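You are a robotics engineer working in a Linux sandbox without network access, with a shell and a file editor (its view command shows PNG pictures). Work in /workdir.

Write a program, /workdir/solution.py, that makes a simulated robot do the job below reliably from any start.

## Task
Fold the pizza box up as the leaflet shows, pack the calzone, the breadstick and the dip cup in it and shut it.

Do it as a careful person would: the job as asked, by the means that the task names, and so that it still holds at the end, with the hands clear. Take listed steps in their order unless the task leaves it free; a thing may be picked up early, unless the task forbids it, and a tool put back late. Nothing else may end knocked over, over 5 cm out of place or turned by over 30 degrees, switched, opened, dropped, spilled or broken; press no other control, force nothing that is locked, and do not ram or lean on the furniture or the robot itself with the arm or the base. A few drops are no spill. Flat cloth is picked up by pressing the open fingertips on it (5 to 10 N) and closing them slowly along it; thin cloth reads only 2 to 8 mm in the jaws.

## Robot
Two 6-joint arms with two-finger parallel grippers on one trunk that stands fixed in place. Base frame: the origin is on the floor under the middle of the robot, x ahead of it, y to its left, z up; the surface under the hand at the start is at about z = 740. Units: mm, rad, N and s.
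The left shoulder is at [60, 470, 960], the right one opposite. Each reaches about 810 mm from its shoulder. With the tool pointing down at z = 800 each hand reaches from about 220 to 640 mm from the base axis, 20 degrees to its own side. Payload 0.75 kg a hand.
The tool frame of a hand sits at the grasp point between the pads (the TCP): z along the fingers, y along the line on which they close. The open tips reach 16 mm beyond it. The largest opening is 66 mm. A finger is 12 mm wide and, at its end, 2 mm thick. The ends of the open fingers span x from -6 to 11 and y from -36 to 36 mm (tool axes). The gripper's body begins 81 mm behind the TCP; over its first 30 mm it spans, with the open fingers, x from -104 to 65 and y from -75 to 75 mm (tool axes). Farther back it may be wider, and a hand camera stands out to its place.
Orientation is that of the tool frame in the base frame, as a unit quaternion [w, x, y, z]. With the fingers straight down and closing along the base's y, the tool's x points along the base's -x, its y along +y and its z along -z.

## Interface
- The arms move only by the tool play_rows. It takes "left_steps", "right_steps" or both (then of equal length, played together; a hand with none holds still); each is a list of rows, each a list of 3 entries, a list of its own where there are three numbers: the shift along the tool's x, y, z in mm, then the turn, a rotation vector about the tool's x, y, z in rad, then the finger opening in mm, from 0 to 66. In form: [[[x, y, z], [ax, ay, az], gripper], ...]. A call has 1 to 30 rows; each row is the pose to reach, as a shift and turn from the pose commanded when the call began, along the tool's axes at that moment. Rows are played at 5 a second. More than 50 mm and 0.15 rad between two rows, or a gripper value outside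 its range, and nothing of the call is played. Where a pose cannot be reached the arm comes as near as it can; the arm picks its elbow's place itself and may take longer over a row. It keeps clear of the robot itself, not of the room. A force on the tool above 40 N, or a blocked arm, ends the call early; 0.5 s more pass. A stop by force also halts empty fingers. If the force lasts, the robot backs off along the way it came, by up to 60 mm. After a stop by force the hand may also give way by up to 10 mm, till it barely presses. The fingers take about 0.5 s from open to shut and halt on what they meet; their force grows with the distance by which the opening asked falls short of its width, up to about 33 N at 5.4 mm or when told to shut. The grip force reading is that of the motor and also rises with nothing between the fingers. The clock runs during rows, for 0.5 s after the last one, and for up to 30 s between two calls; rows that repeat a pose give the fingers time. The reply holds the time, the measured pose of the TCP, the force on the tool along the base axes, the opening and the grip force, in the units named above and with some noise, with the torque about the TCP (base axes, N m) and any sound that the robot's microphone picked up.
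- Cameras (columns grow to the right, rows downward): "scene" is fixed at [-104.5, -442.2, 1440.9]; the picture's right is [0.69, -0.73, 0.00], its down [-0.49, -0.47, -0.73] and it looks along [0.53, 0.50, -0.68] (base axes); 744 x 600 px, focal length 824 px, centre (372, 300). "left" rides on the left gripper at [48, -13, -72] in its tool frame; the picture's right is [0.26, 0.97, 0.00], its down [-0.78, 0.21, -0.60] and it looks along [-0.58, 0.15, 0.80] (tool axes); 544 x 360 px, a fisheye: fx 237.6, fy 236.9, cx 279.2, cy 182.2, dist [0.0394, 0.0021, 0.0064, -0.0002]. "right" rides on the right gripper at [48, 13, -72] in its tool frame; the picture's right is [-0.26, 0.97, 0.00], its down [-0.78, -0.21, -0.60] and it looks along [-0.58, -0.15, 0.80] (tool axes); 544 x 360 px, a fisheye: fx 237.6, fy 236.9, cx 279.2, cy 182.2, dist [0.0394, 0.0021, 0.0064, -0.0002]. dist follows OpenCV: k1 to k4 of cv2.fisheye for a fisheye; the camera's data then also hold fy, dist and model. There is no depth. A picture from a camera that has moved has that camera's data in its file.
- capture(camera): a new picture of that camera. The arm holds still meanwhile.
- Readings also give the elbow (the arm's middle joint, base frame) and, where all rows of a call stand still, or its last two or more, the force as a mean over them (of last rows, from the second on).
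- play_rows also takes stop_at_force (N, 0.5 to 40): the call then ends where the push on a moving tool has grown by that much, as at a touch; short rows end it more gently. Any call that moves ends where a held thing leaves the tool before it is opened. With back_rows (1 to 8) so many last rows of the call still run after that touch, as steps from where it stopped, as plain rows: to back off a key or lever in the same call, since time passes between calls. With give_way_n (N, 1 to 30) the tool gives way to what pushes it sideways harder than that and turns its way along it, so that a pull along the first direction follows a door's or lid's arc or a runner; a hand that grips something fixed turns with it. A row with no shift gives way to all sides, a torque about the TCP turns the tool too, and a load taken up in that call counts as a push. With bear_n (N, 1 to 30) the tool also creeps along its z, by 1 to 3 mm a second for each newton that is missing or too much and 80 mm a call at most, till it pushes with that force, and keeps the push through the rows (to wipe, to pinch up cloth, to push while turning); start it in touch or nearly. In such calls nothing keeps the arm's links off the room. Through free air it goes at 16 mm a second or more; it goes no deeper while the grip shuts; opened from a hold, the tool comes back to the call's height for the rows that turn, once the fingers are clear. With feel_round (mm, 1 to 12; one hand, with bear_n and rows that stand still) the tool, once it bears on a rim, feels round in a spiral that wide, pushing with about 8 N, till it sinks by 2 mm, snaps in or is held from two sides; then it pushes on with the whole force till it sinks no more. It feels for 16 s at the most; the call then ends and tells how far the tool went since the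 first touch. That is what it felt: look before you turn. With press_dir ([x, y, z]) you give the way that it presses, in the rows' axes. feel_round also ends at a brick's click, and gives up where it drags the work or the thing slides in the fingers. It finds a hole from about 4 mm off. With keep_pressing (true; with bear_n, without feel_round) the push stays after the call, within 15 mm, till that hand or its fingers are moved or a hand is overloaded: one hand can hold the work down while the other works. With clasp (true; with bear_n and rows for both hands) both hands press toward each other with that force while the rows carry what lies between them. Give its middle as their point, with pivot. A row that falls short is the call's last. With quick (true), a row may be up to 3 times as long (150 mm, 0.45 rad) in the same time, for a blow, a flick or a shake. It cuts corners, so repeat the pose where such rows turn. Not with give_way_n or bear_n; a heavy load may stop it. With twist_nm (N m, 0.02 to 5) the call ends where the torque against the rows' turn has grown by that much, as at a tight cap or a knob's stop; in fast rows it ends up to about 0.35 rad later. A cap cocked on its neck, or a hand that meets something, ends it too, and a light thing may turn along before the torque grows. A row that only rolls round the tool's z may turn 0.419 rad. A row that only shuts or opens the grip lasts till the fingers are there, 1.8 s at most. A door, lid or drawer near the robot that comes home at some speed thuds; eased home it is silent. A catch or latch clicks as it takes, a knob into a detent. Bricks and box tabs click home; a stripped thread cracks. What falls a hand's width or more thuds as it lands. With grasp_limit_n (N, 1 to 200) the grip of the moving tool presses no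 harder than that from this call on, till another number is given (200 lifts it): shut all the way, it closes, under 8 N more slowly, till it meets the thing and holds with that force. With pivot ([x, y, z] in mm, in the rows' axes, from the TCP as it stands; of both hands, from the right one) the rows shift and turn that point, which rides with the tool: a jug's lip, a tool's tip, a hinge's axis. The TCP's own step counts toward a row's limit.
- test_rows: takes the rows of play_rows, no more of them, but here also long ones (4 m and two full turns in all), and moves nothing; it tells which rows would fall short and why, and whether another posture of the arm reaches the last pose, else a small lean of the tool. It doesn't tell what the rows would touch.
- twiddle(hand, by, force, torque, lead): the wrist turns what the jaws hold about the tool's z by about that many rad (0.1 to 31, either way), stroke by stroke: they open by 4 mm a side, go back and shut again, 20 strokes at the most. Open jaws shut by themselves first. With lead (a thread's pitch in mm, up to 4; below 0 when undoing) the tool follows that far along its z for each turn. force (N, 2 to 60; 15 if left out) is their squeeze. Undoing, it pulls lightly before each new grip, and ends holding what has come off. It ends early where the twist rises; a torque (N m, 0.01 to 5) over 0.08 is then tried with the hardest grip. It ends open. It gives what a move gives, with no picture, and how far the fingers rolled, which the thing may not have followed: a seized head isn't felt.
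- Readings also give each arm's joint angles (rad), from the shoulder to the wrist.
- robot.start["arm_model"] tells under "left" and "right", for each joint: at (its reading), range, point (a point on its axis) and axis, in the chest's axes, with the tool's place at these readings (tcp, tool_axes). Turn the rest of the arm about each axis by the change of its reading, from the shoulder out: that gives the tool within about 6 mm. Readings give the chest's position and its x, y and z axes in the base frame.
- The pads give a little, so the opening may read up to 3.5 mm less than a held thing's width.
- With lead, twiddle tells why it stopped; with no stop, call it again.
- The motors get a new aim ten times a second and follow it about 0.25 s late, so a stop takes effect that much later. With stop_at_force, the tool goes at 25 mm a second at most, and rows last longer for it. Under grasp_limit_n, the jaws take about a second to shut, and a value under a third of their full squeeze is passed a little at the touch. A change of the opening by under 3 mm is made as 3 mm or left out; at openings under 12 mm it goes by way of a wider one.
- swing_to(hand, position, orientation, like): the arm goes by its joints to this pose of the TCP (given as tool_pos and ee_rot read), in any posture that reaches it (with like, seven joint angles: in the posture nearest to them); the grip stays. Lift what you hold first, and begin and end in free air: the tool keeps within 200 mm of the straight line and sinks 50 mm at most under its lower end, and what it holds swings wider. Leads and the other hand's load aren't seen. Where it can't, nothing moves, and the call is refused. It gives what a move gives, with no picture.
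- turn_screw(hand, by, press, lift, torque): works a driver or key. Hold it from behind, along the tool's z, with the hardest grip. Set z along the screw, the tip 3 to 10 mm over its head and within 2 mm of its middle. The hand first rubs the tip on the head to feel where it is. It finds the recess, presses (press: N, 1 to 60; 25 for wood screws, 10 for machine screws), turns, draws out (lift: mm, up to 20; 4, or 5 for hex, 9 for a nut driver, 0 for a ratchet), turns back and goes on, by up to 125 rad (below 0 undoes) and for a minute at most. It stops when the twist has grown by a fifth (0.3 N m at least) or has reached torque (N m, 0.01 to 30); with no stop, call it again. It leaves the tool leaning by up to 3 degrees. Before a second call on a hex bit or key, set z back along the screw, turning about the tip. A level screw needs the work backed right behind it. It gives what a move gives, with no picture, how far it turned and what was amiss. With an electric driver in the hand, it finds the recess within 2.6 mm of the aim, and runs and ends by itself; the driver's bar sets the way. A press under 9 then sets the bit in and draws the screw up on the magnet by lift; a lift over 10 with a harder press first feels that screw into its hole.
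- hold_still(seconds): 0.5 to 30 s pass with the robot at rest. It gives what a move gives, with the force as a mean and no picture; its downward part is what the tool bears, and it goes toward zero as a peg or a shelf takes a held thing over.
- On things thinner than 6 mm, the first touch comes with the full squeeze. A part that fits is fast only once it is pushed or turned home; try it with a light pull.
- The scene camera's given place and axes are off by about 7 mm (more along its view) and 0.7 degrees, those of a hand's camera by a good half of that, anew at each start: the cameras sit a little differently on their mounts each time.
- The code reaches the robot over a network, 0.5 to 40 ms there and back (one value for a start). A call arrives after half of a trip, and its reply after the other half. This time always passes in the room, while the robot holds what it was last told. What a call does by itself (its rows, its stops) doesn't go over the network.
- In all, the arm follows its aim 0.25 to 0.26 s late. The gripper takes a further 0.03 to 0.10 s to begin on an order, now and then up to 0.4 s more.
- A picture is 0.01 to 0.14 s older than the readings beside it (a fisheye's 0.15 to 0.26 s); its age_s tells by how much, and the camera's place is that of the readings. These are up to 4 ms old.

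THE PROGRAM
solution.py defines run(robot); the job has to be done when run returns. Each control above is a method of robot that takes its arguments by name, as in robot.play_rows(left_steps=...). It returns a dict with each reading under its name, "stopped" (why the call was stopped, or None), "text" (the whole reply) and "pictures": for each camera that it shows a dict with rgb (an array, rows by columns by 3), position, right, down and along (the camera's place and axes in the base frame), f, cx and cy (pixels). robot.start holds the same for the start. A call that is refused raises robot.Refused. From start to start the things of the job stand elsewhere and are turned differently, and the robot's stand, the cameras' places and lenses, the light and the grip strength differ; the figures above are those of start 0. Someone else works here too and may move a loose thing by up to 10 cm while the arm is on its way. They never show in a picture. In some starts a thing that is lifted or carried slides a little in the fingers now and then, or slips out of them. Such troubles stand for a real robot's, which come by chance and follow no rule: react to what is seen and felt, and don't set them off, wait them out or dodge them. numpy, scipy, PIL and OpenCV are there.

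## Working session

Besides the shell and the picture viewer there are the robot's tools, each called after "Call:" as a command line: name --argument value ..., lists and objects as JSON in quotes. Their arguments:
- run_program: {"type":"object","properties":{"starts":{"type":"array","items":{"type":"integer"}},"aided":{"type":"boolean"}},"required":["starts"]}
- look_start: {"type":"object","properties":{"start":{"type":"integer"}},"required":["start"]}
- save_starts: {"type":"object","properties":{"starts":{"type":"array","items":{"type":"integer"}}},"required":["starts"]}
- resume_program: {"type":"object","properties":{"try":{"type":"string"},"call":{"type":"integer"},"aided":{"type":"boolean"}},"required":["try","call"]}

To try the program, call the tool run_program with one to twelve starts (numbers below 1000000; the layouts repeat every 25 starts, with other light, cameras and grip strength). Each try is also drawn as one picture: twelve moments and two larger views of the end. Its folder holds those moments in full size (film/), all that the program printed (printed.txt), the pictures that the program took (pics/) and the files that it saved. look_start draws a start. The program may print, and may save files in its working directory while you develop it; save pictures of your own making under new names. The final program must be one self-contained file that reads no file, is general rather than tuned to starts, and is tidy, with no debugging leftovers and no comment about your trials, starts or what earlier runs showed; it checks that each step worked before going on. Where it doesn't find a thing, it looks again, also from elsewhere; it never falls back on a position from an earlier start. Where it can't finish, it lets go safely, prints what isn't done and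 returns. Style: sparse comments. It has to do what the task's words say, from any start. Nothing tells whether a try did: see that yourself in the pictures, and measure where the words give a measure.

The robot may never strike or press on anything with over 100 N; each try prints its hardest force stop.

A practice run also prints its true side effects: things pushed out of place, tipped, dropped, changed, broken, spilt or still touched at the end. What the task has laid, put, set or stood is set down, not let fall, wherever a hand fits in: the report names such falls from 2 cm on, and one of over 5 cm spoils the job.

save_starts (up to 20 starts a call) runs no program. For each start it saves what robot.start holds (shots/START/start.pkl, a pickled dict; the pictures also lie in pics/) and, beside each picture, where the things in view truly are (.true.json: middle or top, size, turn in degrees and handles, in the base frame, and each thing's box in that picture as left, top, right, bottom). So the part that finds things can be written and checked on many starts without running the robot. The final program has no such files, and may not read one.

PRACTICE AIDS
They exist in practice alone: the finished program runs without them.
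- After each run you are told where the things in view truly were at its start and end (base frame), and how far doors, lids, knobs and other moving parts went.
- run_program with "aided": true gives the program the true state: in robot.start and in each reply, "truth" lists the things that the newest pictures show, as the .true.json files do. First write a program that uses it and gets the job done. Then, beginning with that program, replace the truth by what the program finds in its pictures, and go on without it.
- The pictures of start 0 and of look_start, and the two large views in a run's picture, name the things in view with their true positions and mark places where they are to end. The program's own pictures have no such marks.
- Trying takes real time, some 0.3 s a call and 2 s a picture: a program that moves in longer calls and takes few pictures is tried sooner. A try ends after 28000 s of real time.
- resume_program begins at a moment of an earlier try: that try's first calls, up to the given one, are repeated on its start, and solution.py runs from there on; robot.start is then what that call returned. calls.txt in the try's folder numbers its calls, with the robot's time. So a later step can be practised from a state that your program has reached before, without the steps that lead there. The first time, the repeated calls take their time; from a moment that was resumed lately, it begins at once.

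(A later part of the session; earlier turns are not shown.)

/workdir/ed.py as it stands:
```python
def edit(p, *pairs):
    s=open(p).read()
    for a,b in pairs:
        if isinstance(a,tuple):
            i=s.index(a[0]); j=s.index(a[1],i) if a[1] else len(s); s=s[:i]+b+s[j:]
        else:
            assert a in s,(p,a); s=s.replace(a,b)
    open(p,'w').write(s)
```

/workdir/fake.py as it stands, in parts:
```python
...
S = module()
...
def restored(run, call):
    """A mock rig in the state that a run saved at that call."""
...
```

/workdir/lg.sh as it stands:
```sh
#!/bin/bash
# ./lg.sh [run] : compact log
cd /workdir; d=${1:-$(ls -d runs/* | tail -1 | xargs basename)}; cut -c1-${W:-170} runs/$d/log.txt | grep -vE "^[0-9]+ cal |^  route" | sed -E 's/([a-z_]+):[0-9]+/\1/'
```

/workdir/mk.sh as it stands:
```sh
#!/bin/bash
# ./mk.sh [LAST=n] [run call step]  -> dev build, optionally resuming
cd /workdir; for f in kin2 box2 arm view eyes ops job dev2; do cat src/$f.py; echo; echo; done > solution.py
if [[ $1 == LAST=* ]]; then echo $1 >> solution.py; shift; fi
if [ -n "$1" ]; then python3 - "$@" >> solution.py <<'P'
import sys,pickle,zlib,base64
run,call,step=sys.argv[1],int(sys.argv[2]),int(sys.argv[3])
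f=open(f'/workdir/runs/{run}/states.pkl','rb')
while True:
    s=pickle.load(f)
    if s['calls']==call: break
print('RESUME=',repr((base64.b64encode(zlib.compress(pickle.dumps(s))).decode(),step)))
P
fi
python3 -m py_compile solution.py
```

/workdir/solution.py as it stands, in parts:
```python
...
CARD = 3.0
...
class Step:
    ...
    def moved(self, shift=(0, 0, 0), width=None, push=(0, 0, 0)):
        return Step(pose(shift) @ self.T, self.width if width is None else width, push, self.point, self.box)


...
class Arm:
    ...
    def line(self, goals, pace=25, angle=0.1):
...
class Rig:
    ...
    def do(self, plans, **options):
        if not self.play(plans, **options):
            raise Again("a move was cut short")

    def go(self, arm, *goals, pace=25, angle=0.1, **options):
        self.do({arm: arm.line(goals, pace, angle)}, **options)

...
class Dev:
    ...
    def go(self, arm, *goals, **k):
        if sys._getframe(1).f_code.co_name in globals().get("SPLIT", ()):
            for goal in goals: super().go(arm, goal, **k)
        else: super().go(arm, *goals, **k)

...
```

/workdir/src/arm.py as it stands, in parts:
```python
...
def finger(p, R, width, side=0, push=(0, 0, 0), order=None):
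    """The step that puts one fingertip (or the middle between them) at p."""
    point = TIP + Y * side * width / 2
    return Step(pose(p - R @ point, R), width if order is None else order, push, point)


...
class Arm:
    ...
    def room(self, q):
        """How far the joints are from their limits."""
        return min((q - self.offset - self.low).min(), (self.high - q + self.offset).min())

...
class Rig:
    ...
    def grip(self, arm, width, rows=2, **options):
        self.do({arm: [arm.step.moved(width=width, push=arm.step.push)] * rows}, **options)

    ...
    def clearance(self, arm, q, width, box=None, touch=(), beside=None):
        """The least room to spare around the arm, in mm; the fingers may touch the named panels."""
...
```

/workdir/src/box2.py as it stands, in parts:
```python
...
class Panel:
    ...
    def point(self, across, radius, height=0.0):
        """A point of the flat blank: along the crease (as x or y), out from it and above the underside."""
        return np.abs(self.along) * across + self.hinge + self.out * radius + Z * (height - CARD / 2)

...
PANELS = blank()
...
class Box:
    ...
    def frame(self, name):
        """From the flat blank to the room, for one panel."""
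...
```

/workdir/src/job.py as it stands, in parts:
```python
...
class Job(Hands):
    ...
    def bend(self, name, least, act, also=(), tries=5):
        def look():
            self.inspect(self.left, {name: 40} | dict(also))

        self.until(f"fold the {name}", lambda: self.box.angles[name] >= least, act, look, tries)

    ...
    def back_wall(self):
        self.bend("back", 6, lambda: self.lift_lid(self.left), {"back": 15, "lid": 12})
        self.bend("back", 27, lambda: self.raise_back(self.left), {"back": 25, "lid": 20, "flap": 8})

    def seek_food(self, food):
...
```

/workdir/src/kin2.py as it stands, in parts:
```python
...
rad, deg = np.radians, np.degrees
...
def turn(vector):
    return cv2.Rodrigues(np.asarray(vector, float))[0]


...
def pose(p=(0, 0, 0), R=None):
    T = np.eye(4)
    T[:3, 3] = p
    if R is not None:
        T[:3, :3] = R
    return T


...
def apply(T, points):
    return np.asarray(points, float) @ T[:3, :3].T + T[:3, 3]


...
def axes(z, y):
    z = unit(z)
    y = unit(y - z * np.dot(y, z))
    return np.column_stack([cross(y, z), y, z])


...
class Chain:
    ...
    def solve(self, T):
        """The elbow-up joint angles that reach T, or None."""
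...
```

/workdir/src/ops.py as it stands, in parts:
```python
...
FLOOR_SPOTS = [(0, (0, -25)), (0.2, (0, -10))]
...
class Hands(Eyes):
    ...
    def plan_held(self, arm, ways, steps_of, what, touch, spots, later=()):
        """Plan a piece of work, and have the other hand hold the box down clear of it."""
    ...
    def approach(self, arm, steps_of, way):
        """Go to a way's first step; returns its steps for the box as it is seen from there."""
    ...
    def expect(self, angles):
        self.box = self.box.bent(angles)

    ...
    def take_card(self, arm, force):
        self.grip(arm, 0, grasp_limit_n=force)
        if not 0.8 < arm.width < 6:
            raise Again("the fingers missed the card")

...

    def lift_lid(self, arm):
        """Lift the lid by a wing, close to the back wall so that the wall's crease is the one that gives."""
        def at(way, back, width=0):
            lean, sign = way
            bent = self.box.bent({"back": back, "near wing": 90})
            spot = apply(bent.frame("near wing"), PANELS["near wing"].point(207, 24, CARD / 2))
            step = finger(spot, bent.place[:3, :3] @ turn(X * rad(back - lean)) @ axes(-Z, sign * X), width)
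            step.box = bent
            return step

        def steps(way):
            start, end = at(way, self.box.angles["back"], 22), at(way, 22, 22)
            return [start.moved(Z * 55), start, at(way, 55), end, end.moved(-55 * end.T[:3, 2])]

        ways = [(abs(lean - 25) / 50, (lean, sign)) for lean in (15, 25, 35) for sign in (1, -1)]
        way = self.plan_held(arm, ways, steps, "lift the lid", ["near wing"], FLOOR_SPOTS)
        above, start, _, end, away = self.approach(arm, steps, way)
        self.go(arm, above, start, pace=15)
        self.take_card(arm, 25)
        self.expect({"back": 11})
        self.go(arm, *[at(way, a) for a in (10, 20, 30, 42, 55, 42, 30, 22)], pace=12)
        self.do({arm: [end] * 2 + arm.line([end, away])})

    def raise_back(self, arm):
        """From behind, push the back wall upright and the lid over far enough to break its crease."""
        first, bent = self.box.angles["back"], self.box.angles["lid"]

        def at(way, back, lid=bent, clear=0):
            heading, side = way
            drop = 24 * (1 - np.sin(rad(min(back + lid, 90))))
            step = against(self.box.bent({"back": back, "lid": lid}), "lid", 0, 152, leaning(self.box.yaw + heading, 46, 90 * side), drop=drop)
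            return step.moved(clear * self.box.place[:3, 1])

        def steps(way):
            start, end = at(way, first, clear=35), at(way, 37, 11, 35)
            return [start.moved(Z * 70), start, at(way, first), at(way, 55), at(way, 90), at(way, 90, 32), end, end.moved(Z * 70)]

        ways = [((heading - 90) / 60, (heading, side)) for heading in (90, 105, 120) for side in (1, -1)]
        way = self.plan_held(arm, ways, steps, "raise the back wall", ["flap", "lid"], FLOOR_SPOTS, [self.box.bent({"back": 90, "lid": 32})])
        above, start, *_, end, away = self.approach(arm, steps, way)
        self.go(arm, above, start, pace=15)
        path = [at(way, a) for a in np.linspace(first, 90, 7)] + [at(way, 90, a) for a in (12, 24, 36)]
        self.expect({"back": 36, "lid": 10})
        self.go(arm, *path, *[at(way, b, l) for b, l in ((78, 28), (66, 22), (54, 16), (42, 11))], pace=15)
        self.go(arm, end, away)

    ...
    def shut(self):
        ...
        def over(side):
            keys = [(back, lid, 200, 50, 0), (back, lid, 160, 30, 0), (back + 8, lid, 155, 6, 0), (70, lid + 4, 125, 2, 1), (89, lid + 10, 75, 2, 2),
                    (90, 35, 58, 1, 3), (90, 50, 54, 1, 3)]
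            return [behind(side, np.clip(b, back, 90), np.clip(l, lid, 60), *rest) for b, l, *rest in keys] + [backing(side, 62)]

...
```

```bash
cd /workdir && ./lg.sh | head -40
```

```text
###### 6 the back wall call 491
== fold the back call 491 t 0
494 glance l 58/72 s0 d=[-5,3] -0 
  495 raise_back L e[2,1,0] F[7,0,-3] w0.0/24 li=22
  496 raise_back L e[0,0,0] F[1,1,3] w0.0/24 @=381,90,0
  497 raise_back L e[0,1,-2] F[8,2,-5] w0.0/24 
  498 raise_back L e[-1,0,-2] F[0,0,-7] w0.0/24 li=31
  499 raise_back L e[0,-1,0] F[0,1,-6] w0.0/24 li=39
  500 raise_back L e[2,1,1] F[1,1,-5] w0.0/24 li=52 fbe=83
  501 raise_back L e[0,0,-1] F[-1,2,-4] w0.0/25 li=63 fbe=84
  502 raise_back L e[1,1,-1] F[-7,4,1] w0.0/24 ba=37 li=69 nbe=85 fbe=85
  503 raise_back L e[0,0,0] F[-7,4,2] w0.0/24 ba=22 li=56 fl=77 nbe=84 fbe=83
  504 raise_back L e[0,-1,1] F[8,-5,-2] w0.0/25 ba=11 fbe=82
  505 raise_back L e[0,-2,0] F[-6,5,1] w0.0/24 
  506 raise_back L e[-1,-2,-1] F[-6,5,2] w0.0/24 
  507 raise_back L e[1,-1,1] F[9,-4,-3] w0.0/24 
  508 raise_back L e[1,-2,-1] F[8,-4,-3] w0.0/24 li=28 fl=72
  509 raise_back L e[-1,0,0] F[1,-2,3] w0.0/25 
  510 raise_back L e[0,0,0] F[0,-1,2] w0.0/24 
  511 raise_back L e[1,0,1] F[-7,-2,1] w0.0/24 ba=9 li=22 fl=69
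  512 raise_back L e[1,-1,1] F[0,0,-5] w0.0/24 
516 inspect l 175/189 s0 d=[-4,4] -0 ba=9/9 li=21/22
STUCK 
```

```bash
cd /workdir && cat fake.py; cat t21.py | head -40
```

```text
"""Kinematic stand-in for the robot, for checking plans offline."""
import pickle, importlib.util, numpy as np, os
from scipy.spatial.transform import Rotation
def module():
    import types; m = types.ModuleType("sol")
    exec("\n".join(open(f"/workdir/src/{f}.py").read() for f in "kin2 box2 arm view eyes ops job".split()), m.__dict__); return m
class Fake:
    class Refused(Exception): pass
    def __init__(self, S, i=0):
        self.S = S; self.start = pickle.load(open(f"/workdir/shots/{i}/start.pkl", "rb")); self.start.pop("truth", None)
        self.state = {k: v for k, v in self.start.items() if k.startswith(("left_", "right_"))}
        self.chain = {h: S.Chain(self.start["arm_model"][h], np.array(self.start["chest position"])) for h in ("left", "right")}
        self.T = {}; self.calls = 0; self.rows = 0
        for h in self.chain:
            w, x, y, z = self.state[h + "_ee_rot"]; self.T[h] = S.pose(self.state[h + "_tool_pos"], Rotation.from_quat([x, y, z, w]).as_matrix())
    def put(self, h, T, width=None):
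        self.T[h] = T; q = self.chain[h].solve(T); x, y, z, w = Rotation.from_matrix(T[:3, :3]).as_quat()
        if q is None: print("UNREACHABLE", h, T[:3, 3]); return
        j = np.zeros(7); j[self.chain[h].used] = q
        self.state |= {h + "_tool_pos": T[:3, 3].tolist(), h + "_ee_rot": [w, x, y, z], h + "_joint angles": j.tolist()}
        if width is not None: self.state[h + "_width"] = width
    def reply(self):
        self.calls += 1
        return self.state | {"stopped": None, "text": "", "pictures": {}}
    def play_rows(self, left_steps=None, right_steps=None, **k):
        for h, rows in (("left", left_steps), ("right", right_steps)):
            if rows:
                s, t, w = rows[-1]; self.put(h, self.T[h] @ self.S.pose(s, self.S.turn(t)), w)
        self.rows += len(left_steps or right_steps)
        return self.reply()
    def swing_to(self, hand, position, orientation, like=None):
        w, x, y, z = orientation; self.put(hand, self.S.pose(position, Rotation.from_quat([x, y, z, w]).as_matrix())); return self.reply()
S = module()
class G(S.Job):
    verbose = True
    def glance(self, arm): pass
    def inspect(self, arm, creases={}, aside=0): pass
    def take_card(self, arm, force): self.grip(arm, 2)
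    def plan(self, arm, ways, steps_of, what, touch=(), beside=None):
        way = super().plan(arm, ways, steps_of, what, touch, beside)
        m = self.merit(arm, steps_of(way), touch, beside); self.least = min(self.least, (m, what))
        R = steps_of(way)[1].T[:3, :3]
        if self.verbose: print(f"   {arm.name[0]} {what}: merit {m:.2f} tilt {np.degrees(np.arccos(-R[2,2])):.0f}", [w for w in (way if isinstance(way, tuple) else [way]) if np.ndim(w) < 2])
        return way
def rig(place, yaw=0, angles={}, i=0, edge=None):
    g = G(Fake(S, i)); g.least = (9, "")
    g.box = S.Box(S.pose([*place, 740], S.turn(S.Z * S.rad(yaw))), angles)
    g.edge = edge or place[0] - 160; g.behind = max(385, g.edge + 98) + 175
    for a in (g.left, g.right): g.park(a)
    return g
EARS = {n + " side": 88 for n in ("near", "far")} | {f"{n} {e} ear": 86 for n in ("near", "far") for e in ("front", "back")}
def why(g):
    """Print per-step margins of the best way when a plan fails."""
    def plan(arm, ways, steps_of, what, touch=(), beside=None):
        try: return G.plan(g, arm, ways, steps_of, what, touch, beside)
        except S.Stuck:
            rows = []
            for c, w in ways:
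                r = []
                for s in steps_of(w):
                    q = arm.chain.solve(s.T)
                    r.append((-9, -99) if q is None else (round(arm.room(q) - .03, 2), round(g.clearance(arm, q, s.width, s.box, touch, beside))))
                rows.append((min(min(a / .15, b / 15) for a, b in r), w, r))
            for m, w, r in sorted(rows, key=lambda x: -x[0])[:3]:
                print("  ", what, round(m, 2), [x for x in w if np.ndim(x) < 2] if isinstance(w, tuple) else "", [(i, float(a), b) for i, (a, b) in enumerate(r) if a < 0 or b < 0])
            raise
    g.plan = plan
def restored(run, call):
    """A mock rig in the state that a run saved at that call."""
    i = int(run.split("start")[-1]) % 25
    f = open(f"/workdir/runs/{run}/states.pkl", "rb")
    while True:
        s = pickle.load(f)
        if s["calls"] == call: break
    g = G(Fake(S, i)); g.least = (9, "")
    for k in "bare edge things loose fixed card_yellow ideal behind clicks".split(): setattr(g, k, s[k])
    g.box = S.Box(*s["box"]); g.truth = s["T"]
    for h in (g.left, g.right):
        vars(h).update({k: v for k, v in s[h.name].items() if k != "step"}); h.step = S.Step(**s[h.name]["step"])
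        g.robot.put(h.name, h.command, h.width)
    return g
from vt import *
import glob, os
R=[]
for d in sorted(glob.glob('runs/095_*') + glob.glob('runs/094_*')+ glob.glob('runs/091_*')):
    if '094_start203' in d: continue
    for v in stream(os.path.basename(d), lambda e: e['where'].startswith(('inspect','glance'))):
        votes=v.vote[v.silhouette(v.true)>0]
        R.append((v.stray(v.true), np.sum(votes < -0.9) / (np.sum(votes != 0) + 500), v.log['where'][:6]+('-shut' if v.true.angles['lid']>80 else ''), os.path.basename(d), v.log['call']))
for k in sorted({r[2] for r in R}):
    b=np.array([r[:2] for r in R if r[2]==k]); print(k,len(b),'new',np.percentile(b[:,0],[50,90,99,100]).round(3).tolist(),'old',np.percentile(b[:,1],[50,90,99,100]).round(3).tolist())
print([(round(float(r[0]),2),round(float(r[1]),2),*r[2:]) for r in sorted(R,reverse=True)[:8]])
5-Box frame: x to leaflet, y to lid. base 86.5 x 91.5; sides to 137.7; ears hinge y=88.2 len 59; front wall 91.5..142.6, top ..149.4, inner ..198 (tabs 202.4);
6: back wall 91.5..142.8; lid ..316.2; flap ..359; wings hinge 82..124.5. card 3 thick.
7:Leaflet: 2 sides,3 ears,4 front wall,5 inner wall locks,6 wings+flap,7 back wall,8 shut (wings+flap inside).
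8-capture replies hold no readings. Arm: ~2 N/mm vertical, friction hysteresis +-6mm z.
9-src/kin.py (Chain IK), src/motion1.py (friction/sag compensated play; tracks to ~1mm; must anchor with swing_to at start). ./last.sh prints last run's output.
--
12- start0 offsets L [-1,.6,-.7,1.8,3.3,-2.2]e-2 R [1.3,.3,0,-2.8,-.4,-.4]e-2. Plan: EKF state (joint offsets, mounts, scene cam, box pose, panel angles), finger tips seen in hand pics.
13:PINCH FOLD works (run 011): finger A presses base by the crease (20N), finger B at table level squeezes the edge (15N), tilt hand inward about A -> wall follows. Springback ~27 deg. 8.7N squeeze slipped at ~10deg. A slides if squeeze > ~0.75*press.
14-Joint stiffness probably menagerie kp [43,265,227,10.4,37.1,10.4].
15:src/motion2.py: Step(T,width,push,point) with force feed-forward. Crease stiff (~7N at 45mm edge, yield ~22-25deg). Need squeeze>=13, press ~20 (F reading +8). Share load on both tips before squeezing or B lifts 2mm.
16-K fitted = [75,300,310,58,115,12]. 'held thing left the tool' stop fires in MOVING calls when grip force drops; afterwards cmd pose is off by ~7mm -> re-anchor. ALWAYS run experiments aided (run 014 was an unaided calibration run on start 0, counts in tally).
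17-CREASE LAW: rest = 0.6*(max-16) (107->55). need 166 for rest 90. Edge on pad sticks below alpha~33deg. 'on the way' ranges are sampled at call ends only.
--
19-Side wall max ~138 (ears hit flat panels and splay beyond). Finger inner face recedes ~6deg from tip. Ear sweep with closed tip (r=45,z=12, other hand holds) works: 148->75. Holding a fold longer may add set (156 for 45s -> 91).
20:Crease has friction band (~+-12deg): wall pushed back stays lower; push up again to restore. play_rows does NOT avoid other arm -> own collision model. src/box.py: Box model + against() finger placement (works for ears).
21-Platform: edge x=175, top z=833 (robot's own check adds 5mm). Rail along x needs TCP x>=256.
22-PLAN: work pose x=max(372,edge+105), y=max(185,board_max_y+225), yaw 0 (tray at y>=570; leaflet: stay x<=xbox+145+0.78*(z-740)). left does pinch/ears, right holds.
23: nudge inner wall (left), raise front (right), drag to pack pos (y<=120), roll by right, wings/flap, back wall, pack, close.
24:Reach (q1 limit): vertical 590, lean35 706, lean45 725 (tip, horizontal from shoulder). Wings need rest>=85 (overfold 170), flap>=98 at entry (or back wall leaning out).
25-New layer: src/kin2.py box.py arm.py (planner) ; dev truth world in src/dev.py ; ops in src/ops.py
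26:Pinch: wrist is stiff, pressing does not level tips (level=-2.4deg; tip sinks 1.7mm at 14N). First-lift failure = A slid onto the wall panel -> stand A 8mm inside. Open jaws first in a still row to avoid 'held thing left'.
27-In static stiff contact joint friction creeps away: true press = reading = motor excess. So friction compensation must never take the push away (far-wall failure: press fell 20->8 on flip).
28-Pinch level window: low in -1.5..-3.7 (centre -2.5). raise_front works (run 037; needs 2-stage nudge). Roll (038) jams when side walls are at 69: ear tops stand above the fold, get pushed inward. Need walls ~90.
--
--
54-Sim runs ~1x real time (full job ~20 min); ./lg.sh shows compact log; append SPLIT=["roll"]; MAXCALL=n; PROFILE=1 to solution.py for dev. resume 072 call 221 step 4 = before roll.
55:072/073: roll failed as finger came down on the overhanging inner edge -> approach from further front. Roll now backs the wall with finger B.
56-074: tabs only drop in when the TOP crease was over-bent (>=100) before the inner one -> new op crease_top (drag panel down/front onto ear tops). Front wall >90.5 levers ears with only 4 N. Want side walls >=89 (ear tops flush).
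57-075: finger END has low friction (can't drag panel). crease_top redone at pose A: L presses front wall flat through the ears' gap, R sweeps top to 112.
--
65-ctx: ear vote fix done (brightness-dependent level), ear sigma 15
66:088 (aided): 20 stuck fold back (cut short, ba14 li30); 21/46 no way pack calzone (571,-77); 23/48 no way raise front (board close); 39 cannot see dip cup (708); 39/47 near front ear missed x8; 45 calzone slipped x5; far wing slid off edge often
67:fixed (untested on robot): ear fixed after gripped turn; aisle; make_way best merit; raise_front heights; put_in rock/cant; seek_food grid. TODO start 20 raise_back jam (resume 088_start20 call 428 step 6), far wing slips
68-also fixed (untested): plan_held rechecks hold vs later boxes (start 20 jam); bite slow start (far wing slips). FOUND: start 21 roll's lower finger hooked cup, map too low at cup -> stamp food footprints (early seek_food) + narrower roll start
69-done (untested): food stamps (tall, list_things), narrower roll start; feas.py = offline feasibility
--
75-solution.py may be a PROBE: restore with ./fin.sh. 311 at call 535 still fine
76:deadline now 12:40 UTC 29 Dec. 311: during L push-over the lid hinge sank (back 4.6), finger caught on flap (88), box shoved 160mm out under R
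77:311 cause: L finger ended inside the flap after travel to shut's start (route margin only ~10mm, tip 7mm beyond spheres). PLAN: route berth 25 from box, waypoint above, check R height after push-over, 'beyond' check in final look + open-shape fallback; test recovery by resume 097_start311 @536
78-sandbox: 2 cores, 4GB: no process pools with vt.views (use vt.stream)
79:implemented (src, bak/src_097 = before): berth, View.stray w/ beyond + filled holes, shut waypoint + height check, close fallback
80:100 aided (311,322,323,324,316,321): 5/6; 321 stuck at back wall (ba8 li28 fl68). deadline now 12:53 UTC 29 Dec
81:101 = resume 100_start321 @475 step 6 with SPLIT raise_back: worked (ba37) -> marginal case
```

```bash
cd /workdir
cat > t23.py <<'E'
from fake import *
from fake import S
X,Y,Z=S.X,S.Y,S.Z
g=restored("100_start321",461)
arm=g.left
for place in ((380,90),(400,95),(440,60),(385,130)):
  for lid in (0,25):
    box=S.Box(S.pose([*place,740]),g.box.angles|{"lid":lid})
    g.box=box
    for sign in (1,-1):
      for lean in (25,35,45,55):
        row=[]
        for back in (0,30,55,70,80,90):
            bent=box.bent({"back":back,"near wing":90})
            spot=S.apply(bent.frame("near wing"),S.PANELS["near wing"].point(207,24,1.5))
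            st=S.finger(spot,bent.place[:3,:3]@S.turn(X*S.rad(back+lid-lean))@S.axes(-Z,sign*X),0)
            q=arm.chain.solve(st.T)
            row.append("  --   " if q is None else f"{arm.room(q):5.2f}/{g.clearance(arm,q,0,bent,['near wing'],S.NOTHING):3.0f}")
        if place==(380,90) or lean==35: print(place,lid,sign,lean,*row)
E
python3 t23.py
```

```text
(380, 90) 0 1 25  0.12/ 24  0.43/ 24  0.71/ 24  0.38/ 24  0.15/ 24 -0.08/  8
(380, 90) 0 1 35  0.09/  9  0.34/  9  0.74/  9  0.54/  9  0.32/  9  0.09/  9
(380, 90) 0 1 45  0.09/ -3  0.26/ -3  0.63/ -3  0.71/ -3  0.49/ -3  0.27/ -3
(380, 90) 0 1 55  0.06/ -7  0.18/ -7  0.53/ -7  0.80/ -7  0.67/ -7  0.45/ -7
(380, 90) 0 -1 25  0.12/ 28  0.42/ 28  0.40/ 28  0.36/ 28  0.16/ 28 -0.07/ 28
(380, 90) 0 -1 35  0.09/  8  0.33/  8  0.46/  8  0.37/  8  0.32/  8  0.10/  8
(380, 90) 0 -1 45  0.09/ -5  0.25/ -5  0.55/ -5  0.41/ -5  0.37/ -5  0.27/ -5
(380, 90) 0 -1 55  0.11/ -9  0.18/ -4  0.51/ -4  0.47/ -4  0.40/ -4  0.36/ -4
(380, 90) 25 1 25  0.34/ 24  0.78/ 24  0.23/ 24 -0.10/-10 -0.34/-28   --   
(380, 90) 25 1 35  0.25/  9  0.67/  9  0.39/  9  0.06/  9 -0.18/-14   --   
(380, 90) 25 1 45  0.18/ -3  0.57/ -3  0.56/ -3  0.23/ -3 -0.00/ -3 -0.27/-19
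(380, 90) 25 1 55  0.13/ -7  0.47/ -7  0.73/ -7  0.40/ -7  0.18/ -7 -0.07/ -7
(380, 90) 25 -1 25  0.32/ 28  0.40/ 28  0.23/ 28 -0.10/ 23 -0.33/  1   --   
(380, 90) 25 -1 35  0.24/  8  0.46/  8  0.35/  8  0.06/  8 -0.17/  8 -0.46/ -6
(380, 90) 25 -1 45  0.17/ -5  0.55/ -5  0.37/ -5  0.23/ -5 -0.00/ -5 -0.26/ -5
(380, 90) 25 -1 55  0.12/ -4  0.45/ -4  0.41/ -4  0.35/ -4  0.18/ -4 -0.07/ -4
(400, 95) 0 1 35  0.16/  9  0.39/  9  0.78/  9  0.54/  9  0.32/  9  0.09/  9
(400, 95) 0 -1 35  0.16/  8  0.38/  8  0.50/  8  0.41/  8  0.32/  8  0.09/  8
(400, 95) 25 1 35  0.30/  9  0.71/  9  0.39/  9  0.06/  9 -0.18/-14   --   
(400, 95) 25 -1 35  0.30/  8  0.51/  8  0.39/  8  0.06/  8 -0.17/  8   --   
(440, 60) 0 1 35  0.34/  9  0.59/  9  0.72/  9  0.42/  9  0.16/  9 -0.15/  9
(440, 60) 0 -1 35  0.33/  8  0.58/  8  0.54/  8  0.42/  8  0.17/  8 -0.14/  8
(440, 60) 25 1 35  0.43/  9  0.73/  9  0.25/  9 -0.17/  9   --      --   
(440, 60) 25 -1 35  0.43/  8  0.55/  8  0.26/  8 -0.16/  8   --      --   
(385, 130) 0 1 35  0.09/  9  0.27/  9  0.62/  9  0.62/  9  0.42/  9  0.21/  9
(385, 130) 0 -1 35  0.09/  8  0.26/  8  0.52/  8  0.40/  8  0.37/  8  0.21/  8
(385, 130) 25 1 35  0.20/  9  0.56/  9  0.48/  9  0.18/  9 -0.03/-14 -0.23/-29
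(385, 130) 25 -1 35  0.19/  8  0.52/  8  0.36/  8  0.18/  8 -0.03/  8 -0.23/ -6
```

```bash
cd /workdir && python3 - <<'P'
from ed import edit
edit('src/ops.py', (('    def lift_lid(self, arm):', '    def raise_back('), '''    def lift_lid(self, arm, top):
        """Lift the lid by a wing, close to the back wall so that the wall's crease is the one that gives."""
        first, last = self.box.angles["back"], top / 2 - 5

        def at(way, back, width=0):
            lean, sign = way
            lid = np.interp(back, [first, top], [self.box.angles["lid"], 0])
            bent = self.box.bent({"back": back, "lid": lid, "near wing": 90})
            spot = apply(bent.frame("near wing"), PANELS["near wing"].point(207, 24, CARD / 2))
            step = finger(spot, bent.place[:3, :3] @ turn(X * rad(back + lid - lean)) @ axes(-Z, sign * X), width)
            step.box = bent
            return step

        def steps(way):
            start, end = at(way, first, 22), at(way, last, 22)
            return [start.moved(Z * 55), start, at(way, top), end, end.moved(-55 * end.T[:3, 2])]

        ways = [(abs(lean - 25) / 50, (lean, sign)) for lean in (15, 25, 35) for sign in (1, -1)]
        way = self.plan_held(arm, ways, steps, "lift the lid", ["near wing"], FLOOR_SPOTS)
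        above, start, _, end, away = self.approach(arm, steps, way)
        path = [at(way, a) for a in (*np.linspace(first, top, 7)[1:], *np.linspace(top, last, 4)[1:])]
        self.go(arm, above, start, pace=15)
        self.take_card(arm, 25)
        self.expect({"back": last - 11})
        self.go(arm, *path, pace=12)
        self.do({arm: [end] * 2 + arm.line([end, away])})

'''))
edit('src/job.py', ('''        self.bend("back", 6, lambda: self.lift_lid(self.left), {"back": 15, "lid": 12})
        self.bend("back", 27, lambda: self.raise_back(self.left), {"back": 25, "lid": 20, "flap": 8})
''', '''        def raise_further():
            if self.box.angles["lid"] < 15:
                self.raise_back(self.left)
            else:
                self.lift_lid(self.left, 82)

        self.bend("back", 6, lambda: self.lift_lid(self.left, 55), {"back": 15, "lid": 12})
        self.bend("back", 23, raise_further, {"back": 25, "lid": 20, "flap": 8})
'''))
P
./mk.sh 100_start321 491 6; echo 'SPLIT=["lift_lid"]' >> solution.py; echo 'MAXCALL=700' >> solution.py
```

```text
(no output)
```

Call:
resume_program --try "runs/100_start321" --call 491 --aided true

```text
start 321: the program ran to its end; ended at 1622 s after 212 calls; force stops 5, the hardest at 45 N; side effects: none; picture: runs/104_start321/film.png
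truly, at the start (base frame, mm): pizza box middle [435.0, 245.0, 741.0], turned -33.0 degrees; calzone middle [571.0, -77.0, 761.0], turned 101.0 degrees; pizza box inside top [436.0, 246.0, 743.0], turned -33.0 degrees; breadstick middle [486.0, -83.0, 760.0], turned 88.0 degrees; dip cup middle [407.0, -88.0, 762.0], turned 104.0 degrees; serving board middle [486.0, -83.0, 745.0], turned 94.0 degrees; pizza box inner wall middle [340.0, 99.0, 741.0], turned to 0.0 degrees (shut 90.0, open 0.0); pizza box wall top middle [355.0, 122.0, 741.0], turned to -0.0 degrees (shut 90.0, open 0.0); pizza box left front ear middle [277.0, 208.0, 741.0], turned to -0.0 degrees (shut 90.0, open 0.0); pizza box right front ear middle [465.0, 85.0, 741.0], turned to -0.0 degrees (shut 90.0, open 0.0); pizza box front wall middle [371.0, 147.0, 741.0], turned to -0.0 degrees (shut 90.0, open 0.0); pizza box left side middle [342.0, 306.0, 741.0], turned to 0.0 degrees (shut 90.0, open 0.0); pizza box right side middle [529.0, 183.0, 741.0], turned to 0.0 degrees (shut 90.0, open 0.0); pizza box left back ear middle [406.0, 404.0, 741.0], turned to 0.0 degrees (shut 90.0, open 0.0); pizza box back wall middle [500.0, 343.0, 741.0], turned to -0.0 degrees (shut 90.0, open 0.0); pizza box right back ear middle [593.0, 281.0, 741.0], turned to 0.0 degrees (shut 90.0, open 0.0)
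truly, at the end (base frame, mm): pizza box middle [397.0, 60.0, 741.0], turned -1.0 degrees; calzone middle [370.0, 38.0, 754.0], turned 90.0 degrees; pizza box inside top [397.0, 62.0, 743.0], turned -1.0 degrees; breadstick middle [445.0, 62.0, 753.0], turned 88.0 degrees; dip cup middle [375.0, 116.0, 755.0], turned 57.0 degrees; pizza box left side middle [310.0, 62.0, 767.0], turned to 89.5 degrees (shut 90.0, open 0.0); pizza box wall top middle [396.0, -28.0, 792.0], turned to 92.1 degrees (shut 90.0, open 0.0); pizza box left back ear middle [340.0, 152.0, 767.0], turned to 83.8 degrees (shut 90.0, open 0.0); pizza box left lid wing middle [317.0, 240.0, 845.0], turned to 89.1 degrees (shut 90.0, open 0.0); pizza box inner wall middle [396.0, -24.0, 767.0], turned to 87.1 degrees (shut 90.0, open 0.0); pizza box front wall middle [396.0, -31.0, 767.0], turned to 89.4 degrees (shut 90.0, open 0.0); pizza box lid middle [400.0, 253.0, 830.0], turned to 26.9 degrees (shut 90.0, open 0.0); pizza box right back ear middle [457.0, 151.0, 767.0], turned to 82.8 degrees (shut 90.0, open 0.0); pizza box back wall middle [399.0, 175.0, 752.0], turned to 24.3 degrees (shut 90.0, open 0.0); pizza box right side middle [484.0, 59.0, 767.0], turned to 89.4 degrees (shut 90.0, open 0.0); pizza box lid flap middle [400.0, 296.0, 916.0], turned to 69.1 degrees (shut 90.0, open 0.0)
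truly, parts that move: pizza box inner wall turns from 90 (shut) to 0 (open) degrees: 0 at the start, 0 to 88.1 on the way, 87.1 at the end; pizza box wall top turns from 90 (shut) to 0 (open) degrees: -0 at the start, -0 to 92.1 on the way, 92.1 at the end; pizza box left front ear turns from 90 (shut) to 0 (open) degrees: -0 at the start, -0 to 90 on the way, 89.6 at the end; pizza box right front ear turns from 90 (shut) to 0 (open) degrees: -0 at the start, -0 to 90.8 on the way, 89.6 at the end; pizza box front wall turns from 90 (shut) to 0 (open) degrees: -0 at the start, -0 to 90.5 on the way, 89.4 at the end; pizza box left side turns from 90 (shut) to 0 (open) degrees: 0 at the start, 0 to 89.8 on the way, 89.5 at the end; pizza box right side turns from 90 (shut) to 0 (open) degrees: 0 at the start, 0 to 89.4 on the way, 89.4 at the end; pizza box left back ear turns from 90 (shut) to 0 (open) degrees: 0 at the start, 0 to 95.1 on the way, 83.8 at the end
!! 605 shut the lid a move was cut short
!! 623 shut the lid a move was cut short
!! 652 shut the lid a move was cut short
!! 671 shut the lid a move was cut short
!! 690 shut the lid a move was cut short
STUCK in shutting the lid 
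703 calls 658 s @=397,60,-1 fr=89 to=92 in=87 ba=24 li=27 fl=69 ns=90 nfe=90 nbe=84 nw=89 fs=89 ffe=90 fbe=83 fw=89 cal=[370,38,754,90,0] bre=[445,62,753,88,0] dip=[375,116,755,57,0] ser=[488,-97,745,95,0]
```

```bash
cd /workdir && ./lg.sh | awk '/###### 7/{f=1} /###### 8/{f=0} !f' | head -80
```

```text
###### 6 the back wall call 491
== fold the back call 491 t 0
494 glance l 19/20 s0 d=[-2,3] -0 
  495 lift_lid L e[1,-2,0] F[6,-5,-2] w22.0/0 @=381,90,0 li=22
  496 lift_lid L e[0,-1,0] F[2,-1,4] w22.0/0 
  497 take_card L e[-1,0,-1] F[0,0,2] w1.9/31 @=380,90,0 ba=9 li=23
  498 lift_lid L e[0,0,-3] F[-4,4,0] w1.9/31 ba=19 li=21
  499 lift_lid L e[0,1,-4] F[-5,5,-2] w1.9/31 ba=30 li=18 fbe=84
  500 lift_lid L e[0,3,-4] F[-6,8,-3] w1.9/31 ba=40 li=17 nbe=86 fbe=85
  501 lift_lid L e[0,4,-4] F[-6,10,-3] w1.9/31 ba=51 li=15 nbe=87 nw=91 fbe=87
  502 lift_lid L e[0,5,-3] F[-7,12,-3] w1.9/31 ba=63 li=12 nbe=88 fbe=88
  503 lift_lid L e[0,6,-2] F[-6,14,0] w1.9/31 ba=73 li=11
  504 lift_lid L e[0,1,-4] F[8,-11,-9] w1.9/31 ba=59 li=16 nbe=87 nw=90 fbe=87
  505 lift_lid L e[0,-2,-2] F[7,-9,-6] w1.9/31 ba=48 li=17 nbe=86 fbe=86
  506 lift_lid L e[-1,-4,0] F[8,-9,-5] w1.9/31 ba=34 li=19 nbe=85 fbe=84
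  507 lift_lid L e[1,0,0] F[1,0,-6] w21.8/0 ba=24 li=21 nbe=84 nw=89 fbe=82
512 inspect l 187/199 s0 d=[-2,3] -0 ba=24/24 li=21/21
###### 8 shutting the lid call 590
595 inspect l 209/237 s4 d=[-2,2] 0 ba=22/24 li=23/21
== shut the lid call 595 t 225
  plan bring the lid over [1]
  plan tuck the flap in [1]
  plan press the front wall []
597 glance r 33/37 s6 d=[-5,1] -0 
  598 press_front R e[0,0,-2] F[-5,-6,3] w29.6/0 
  599 press_front R e[1,0,-2] F[4,5,11] w29.6/0 
  STOP shut stopped in row 30 (left hand): the force on the tool passed its limit at 45 N (the readings are from after the [-1.  0. -1.] [ 0.  0. -0.]
  605 shut R e[-1,-2,-4] F[-1,0,5] w29.4/0 @=389,82,-4 ba=62 li=60 nbe=88 fbe=88 cal=[361,56,754,88,0] bre=[435,77,753,86,0] dip=[368,133,756,54,0]
  605 shut L e[1,0,0] F[-3,3,0] w65.8/0 
!! Again a move was cut short
  606 back_off L e[2,-1,1] F[-4,2,-1] w65.6/0 @=390,80,-5 ba=61 li=59 cal=[361,55,754,87,0] bre=[436,76,753,86,0] dip=[369,132,756,54,0]
  607 back_off L e[2,0,1] F[7,-3,-5] w65.6/0 ba=55 li=52
  608 back_off R e[1,1,-1] F[-6,-6,2] w43.4/1 @=390,79,-5 bre=[435,75,753,86,0] dip=[369,131,756,54,0]
  609 back_off R e[1,2,1] F[7,7,-3] w43.4/0 @=389,78,-5 ba=54 nbe=87 fbe=87 cal=[360,54,754,87,0] bre=[435,74,753,86,0] dip=[368,131,756,54,0]
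614 inspect l 248/262 s4 d=[-3,2] -0 ba=25/24 li=26/27 fl=73/69
== shut the lid call 614 t 306
  plan bring the lid over [1]
  plan tuck the flap in [1]
  plan press the front wall []
616 glance r 33/35 s6 d=[-5,2] -0 
  617 press_front R e[2,0,1] F[-5,-6,4] w30.5/0 @=388,78,-4 ba=24 li=27 nbe=84 fbe=83 cal=[360,54,754,88,0] bre=[434,74,753,86,0]
  618 press_front R e[2,0,-2] F[5,5,9] w30.5/0 
  STOP shut stopped in row 30 (left hand): the force on the tool passed its limit at 40 N (the readings are from after the [ 1.  0. -2.] [-3. -5.  3.]
  623 shut R e[-1,-2,-2] F[-1,-2,8] w30.4/0 @=396,71,-7 ba=61 li=60 nbe=89 fbe=89 cal=[366,49,754,84,0] bre=[442,65,753,83,0] dip=[378,125,756,51,0]
  623 shut L e[1,0,0] F[-5,3,3] w65.6/0 
!! Again a move was cut short
  624 back_off L e[1,1,0] F[-5,2,4] w65.6/0 nbe=88 fbe=88
  625 back_off L e[1,0,-1] F[8,-4,-4] w65.6/0 fr=90 ba=60 li=54
  626 back_off R e[2,-1,0] F[-1,-2,4] w44.3/0 @=395,71,-8 fr=89 cal=[364,49,754,84,0] bre=[440,65,753,82,0] dip=[377,125,756,51,0]
  627 back_off R e[0,0,2] F[8,6,-3] w44.4/0 @=394,71,-8 cal=[364,48,754,84,0] bre=[440,64,753,82,0] dip=[376,125,756,51,0]
632 inspect l 227/269 s4 d=[-4,2] 0 ba=22/20 li=20/24 fl=81/69
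632 inspect l 227/269 s4 d=[-5,2] 0 ba=21/20 li=23/24 fl=69/69
634 inspect l 309/360 s4 d=[-4,2] 0 ba=18/20 li=27/24 fl=68/69
== carry to [385. 100.] left near side call 634
  plan grip the near side [-10, 0, 1]
636 glance l 39/40 s14 d=[-4,-1] -1 
  637 take_wall L e[0,-2,0] F[1,-1,3] w24.2/0 @=377,59,2 ba=20 li=24 nbe=84 fbe=83 cal=[351,32,754,94,0] bre=[423,61,753,92,0] dip=[350,111,756,60,0] ser=[488,-94,74
  638 take_card L e[-1,-1,-1] F[-2,4,6] w1.9/30 @=376,59,2 fbe=82 cal=[350,32,754,94,0] bre=[422,61,753,92,0] dip=[350,110,756,60,0]
  639 carry L e[-2,-1,-1] F[6,-10,-4] w1.9/31 @=386,98,-1 fr=90 ns=90 cal=[359,73,754,91,0] bre=[433,97,753,89,0] dip=[363,151,756,57,0]
  640 carry L e[-1,1,-1] F[0,0,-5] w23.9/0 
642 inspect l 113/115 s0 d=[-3,2] 0 
== shut the lid call 642 t 412
  plan bring the lid over [1]
  plan tuck the flap in [1]
  plan press the front wall []
644 glance r 34/35 s6 d=[-4,2] -0 
  645 press_front R e[-1,-2,1] F[-6,-7,3] w30.4/0 
  646 press_front R e[-1,-2,-3] F[-3,-4,14] w30.4/0 
  STOP shut stopped in row 30 (left hand): the force on the tool passed its limit at 40 N (the readings are from after the [-3.  1. -1.] [-1.  0.  3.]
  652 shut R e[-2,-1,-2] F[-4,-4,10] w30.4/0 @=396,93,-3 fr=89 ba=61 li=60 nbe=88 fbe=88 cal=[368,69,754,89,0] bre=[444,91,753,87,0] dip=[375,147,756,55,0]
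  652 shut L e[2,0,1] F[-2,1,-1] w65.5/0 
!! Again a move was cut short
  653 back_off L e[1,0,0] F[1,-1,-3] w65.5/0 
  654 back_off L e[1,0,1] F[1,0,-6] w65.6/0 fr=90 li=35
  655 back_off R e[1,0,0] F[-7,-8,3] w44.5/0 fr=89 bre=[443,91,753,87,0]
  656 back_off R e[-1,0,2] F[7,7,-4] w44.5/0 ba=35 nbe=85 bre=[443,90,753,87,0]
661 inspect l 230/243 s5 d=[-3,4] 0 ba=26/26 li=27/28 fl=70/69
== shut the lid call 661 t 487
  plan bring the lid over [1]
  plan tuck the flap in [1]
```

```bash
cd /workdir
python3 - <<'P'
from ed import edit
edit('src/ops.py', ('''(70, lid + 4, 125, 2, 1), (89, lid + 10, 75, 2, 2),
                    (90, 35, 58, 1, 3), (90, 50, 54, 1, 3)]''', '''(65, lid + 4, 125, 2, 1),
                    (70, 18, 32, 1, 2), (90, 32, 38, 1, 3)]'''))
P
./mk.sh 104_start321 595 8; echo 'SPLIT=["shut"]' >> solution.py; echo 'MAXCALL=650' >> solution.py
```

```text
(no output)
```

Call:
resume_program --try "runs/104_start321" --call 595 --aided true

```text
start 321: the program ran to its end; ended at 1435 s after 42 calls; force stops 0; side effects: none; picture: runs/105_start321/film.png
truly, at the start (base frame, mm): pizza box middle [435.0, 245.0, 741.0], turned -33.0 degrees; calzone middle [571.0, -77.0, 761.0], turned 101.0 degrees; pizza box inside top [436.0, 246.0, 743.0], turned -33.0 degrees; breadstick middle [486.0, -83.0, 760.0], turned 88.0 degrees; dip cup middle [407.0, -88.0, 762.0], turned 104.0 degrees; serving board middle [486.0, -83.0, 745.0], turned 94.0 degrees; pizza box inner wall middle [340.0, 99.0, 741.0], turned to 0.0 degrees (shut 90.0, open 0.0); pizza box wall top middle [355.0, 122.0, 741.0], turned to -0.0 degrees (shut 90.0, open 0.0); pizza box left front ear middle [277.0, 208.0, 741.0], turned to -0.0 degrees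 (shut 90.0, open 0.0); pizza box right front ear middle [465.0, 85.0, 741.0], turned to -0.0 degrees (shut 90.0, open 0.0); pizza box front wall middle [371.0, 147.0, 741.0], turned to -0.0 degrees (shut 90.0, open 0.0); pizza box left side middle [342.0, 306.0, 741.0], turned to 0.0 degrees (shut 90.0, open 0.0); pizza box right side middle [529.0, 183.0, 741.0], turned to 0.0 degrees (shut 90.0, open 0.0); pizza box left back ear middle [406.0, 404.0, 741.0], turned to 0.0 degrees (shut 90.0, open 0.0); pizza box back wall middle [500.0, 343.0, 741.0], turned to -0.0 degrees (shut 90.0, open 0.0); pizza box right back ear middle [593.0, 281.0, 741.0], turned to 0.0 degrees (shut 90.0, open 0.0)
truly, at the end (base frame, mm): pizza box back wall middle [380.0, 178.0, 767.0], turned to 87.6 degrees (shut 90.0, open 0.0); pizza box right back ear middle [439.0, 173.0, 767.0], turned to 89.4 degrees (shut 90.0, open 0.0); pizza box lid middle [380.0, 92.0, 791.0], turned to 93.5 degrees (shut 90.0, open 0.0); pizza box left side middle [294.0, 85.0, 767.0], turned to 89.4 degrees (shut 90.0, open 0.0); pizza box right lid wing middle [463.0, 89.0, 771.0], turned to 89.0 degrees (shut 90.0, open 0.0); pizza box right side middle [467.0, 85.0, 767.0], turned to 89.4 degrees (shut 90.0, open 0.0); serving board middle [486.0, -83.0, 745.0], turned 94.0 degrees
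truly, parts that move: pizza box inner wall turns from 90 (shut) to 0 (open) degrees: 0 at the start, 0 to 88.1 on the way, 88.1 at the end; pizza box wall top turns from 90 (shut) to 0 (open) degrees: -0 at the start, -0 to 91.1 on the way, 91.1 at the end; pizza box left front ear turns from 90 (shut) to 0 (open) degrees: -0 at the start, -0 to -0 on the way, -0 at the end; pizza box right front ear turns from 90 (shut) to 0 (open) degrees: -0 at the start, -0 to 89.6 on the way, 89.6 at the end; pizza box front wall turns from 90 (shut) to 0 (open) degrees: -0 at the start, -0 to 89.4 on the way, 89.4 at the end; pizza box left side turns from 90 (shut) to 0 (open) degrees: 0 at the start, 0 to 89.4 on the way, 89.4 at the end; pizza box right side turns from 90 (shut) to 0 (open) degrees: 0 at the start, 0 to 89.4 on the way, 89.4 at the end; pizza box left back ear turns from 90 (shut) to 0 (open) degrees: 0 at the start, 0 to 90 on the way, 89.4 at the end
ALL DONE
637 calls 145 s @=380,85,0 fr=89 to=91 in=88 ba=88 li=94 fl=86 ns=89 nfe=90 nbe=89 nw=89 fs=89 ffe=90 fbe=89 fw=89 cal=[354,58,754,92,0] bre=[426,85,753,91,0] dip=[355,136,756,59,0] ser=[486,-83,745,94,0]
```

```bash
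cd /workdir && ./lg.sh | sed -E 's/ (cal|bre|dip)=\[[^]]*\]//g' | head -60
```

```text
###### 8 shutting the lid call 595
599 inspect l 225/260 s4 d=[-2,1] -0 ba=22/24 li=22/21
== shut the lid call 599 t 11
  plan bring the lid over [1]
  plan tuck the flap in [1]
  plan press the front wall []
601 glance r 33/46 s6 d=[-5,0] -0 
  602 press_front R e[0,1,0] F[-4,-6,3] w29.6/0 
  603 press_front R e[0,1,-2] F[1,1,13] w29.5/0 @=381,90,0
  606 shut L e[2,-1,-1] F[1,1,4] w65.8/0 @=380,90,0
  607 shut L e[0,-1,2] F[2,1,-5] w65.6/0 li=30
  608 shut L e[0,-1,2] F[-6,3,2] w65.6/0 li=47
  609 shut L e[0,0,1] F[2,1,4] w65.6/0 ba=59 li=49 nbe=87 fbe=87
  610 shut L e[0,-1,-1] F[-5,4,3] w65.6/0 ba=82 li=50 nbe=89 fbe=89
  611 shut L e[0,2,-2] F[-4,5,5] w65.6/0 ba=90 li=64 nbe=90 fbe=90
  612 shut R e[0,2,-2] F[-1,1,-3] w29.6/0 @=380,89,0
  613 shut R e[2,1,0] F[6,7,-5] w29.6/0 @=380,88,0 li=63
  614 shut R e[-1,1,0] F[6,6,-5] w29.6/0 
  615 shut R e[0,1,1] F[7,6,-4] w29.6/0 
  617 shut R e[1,-1,0] F[-6,-7,2] w0.0/24 L e[-2,-3,-2] F[-4,3,3] w65.8/0 @=380,85,0 li=64
  618 shut R e[0,0,-1] F[-6,-8,3] w0.0/25 L e[-2,-3,-2] F[-6,5,6] w65.9/1 @=380,84,0 ba=89 li=66 fl=79
  619 shut R e[7,-4,2] F[-6,-13,5] w0.0/24 L e[-1,-1,-3] F[-5,8,5] w66.0/2 @=381,84,0 ba=85 li=72 fl=95 nbe=89 fbe=89 dip
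  620 shut R e[4,-1,5] F[2,-2,4] w0.0/24 L e[0,-2,1] F[-3,6,9] w66.0/1 li=74 fl=105
  621 shut R e[3,-1,4] F[2,-3,2] w0.0/24 L e[0,-2,1] F[-5,4,7] w66.0/1 ba=86 li=79 fl=111 fw=89
  622 shut R e[1,0,2] F[0,-4,3] w0.0/24 L e[0,-2,1] F[-4,5,8] w66.0/1 @=380,85,0 ba=87 li=83 fl=112 dip=[355,136,756,59,0
  623 shut L e[0,-2,2] F[-1,5,11] w66.0/1 li=84 fl=111
  624 shut R e[2,0,-2] F[7,8,-6] w0.0/24 li=88 fl=90
  625 shut L e[-2,-2,-3] F[0,-1,5] w66.0/1 ba=88 li=93 fl=87 nbe=90 fbe=90
  626 shut R e[0,-1,-1] F[0,1,-5] w0.0/24 nbe=89 fbe=89
  plan press the lid [1]
  628 press_lid R e[-2,-1,-4] F[-1,0,3] w0.0/24 fl=86
  629 press_lid L e[1,1,-2] F[0,1,-7] w65.8/0 li=94
  630 press_lid R e[2,1,-1] F[7,6,-4] w0.0/24 
635 inspect l 364/426 s0 d=[-3,4] -1 li=89/94
!! withdraw None
```

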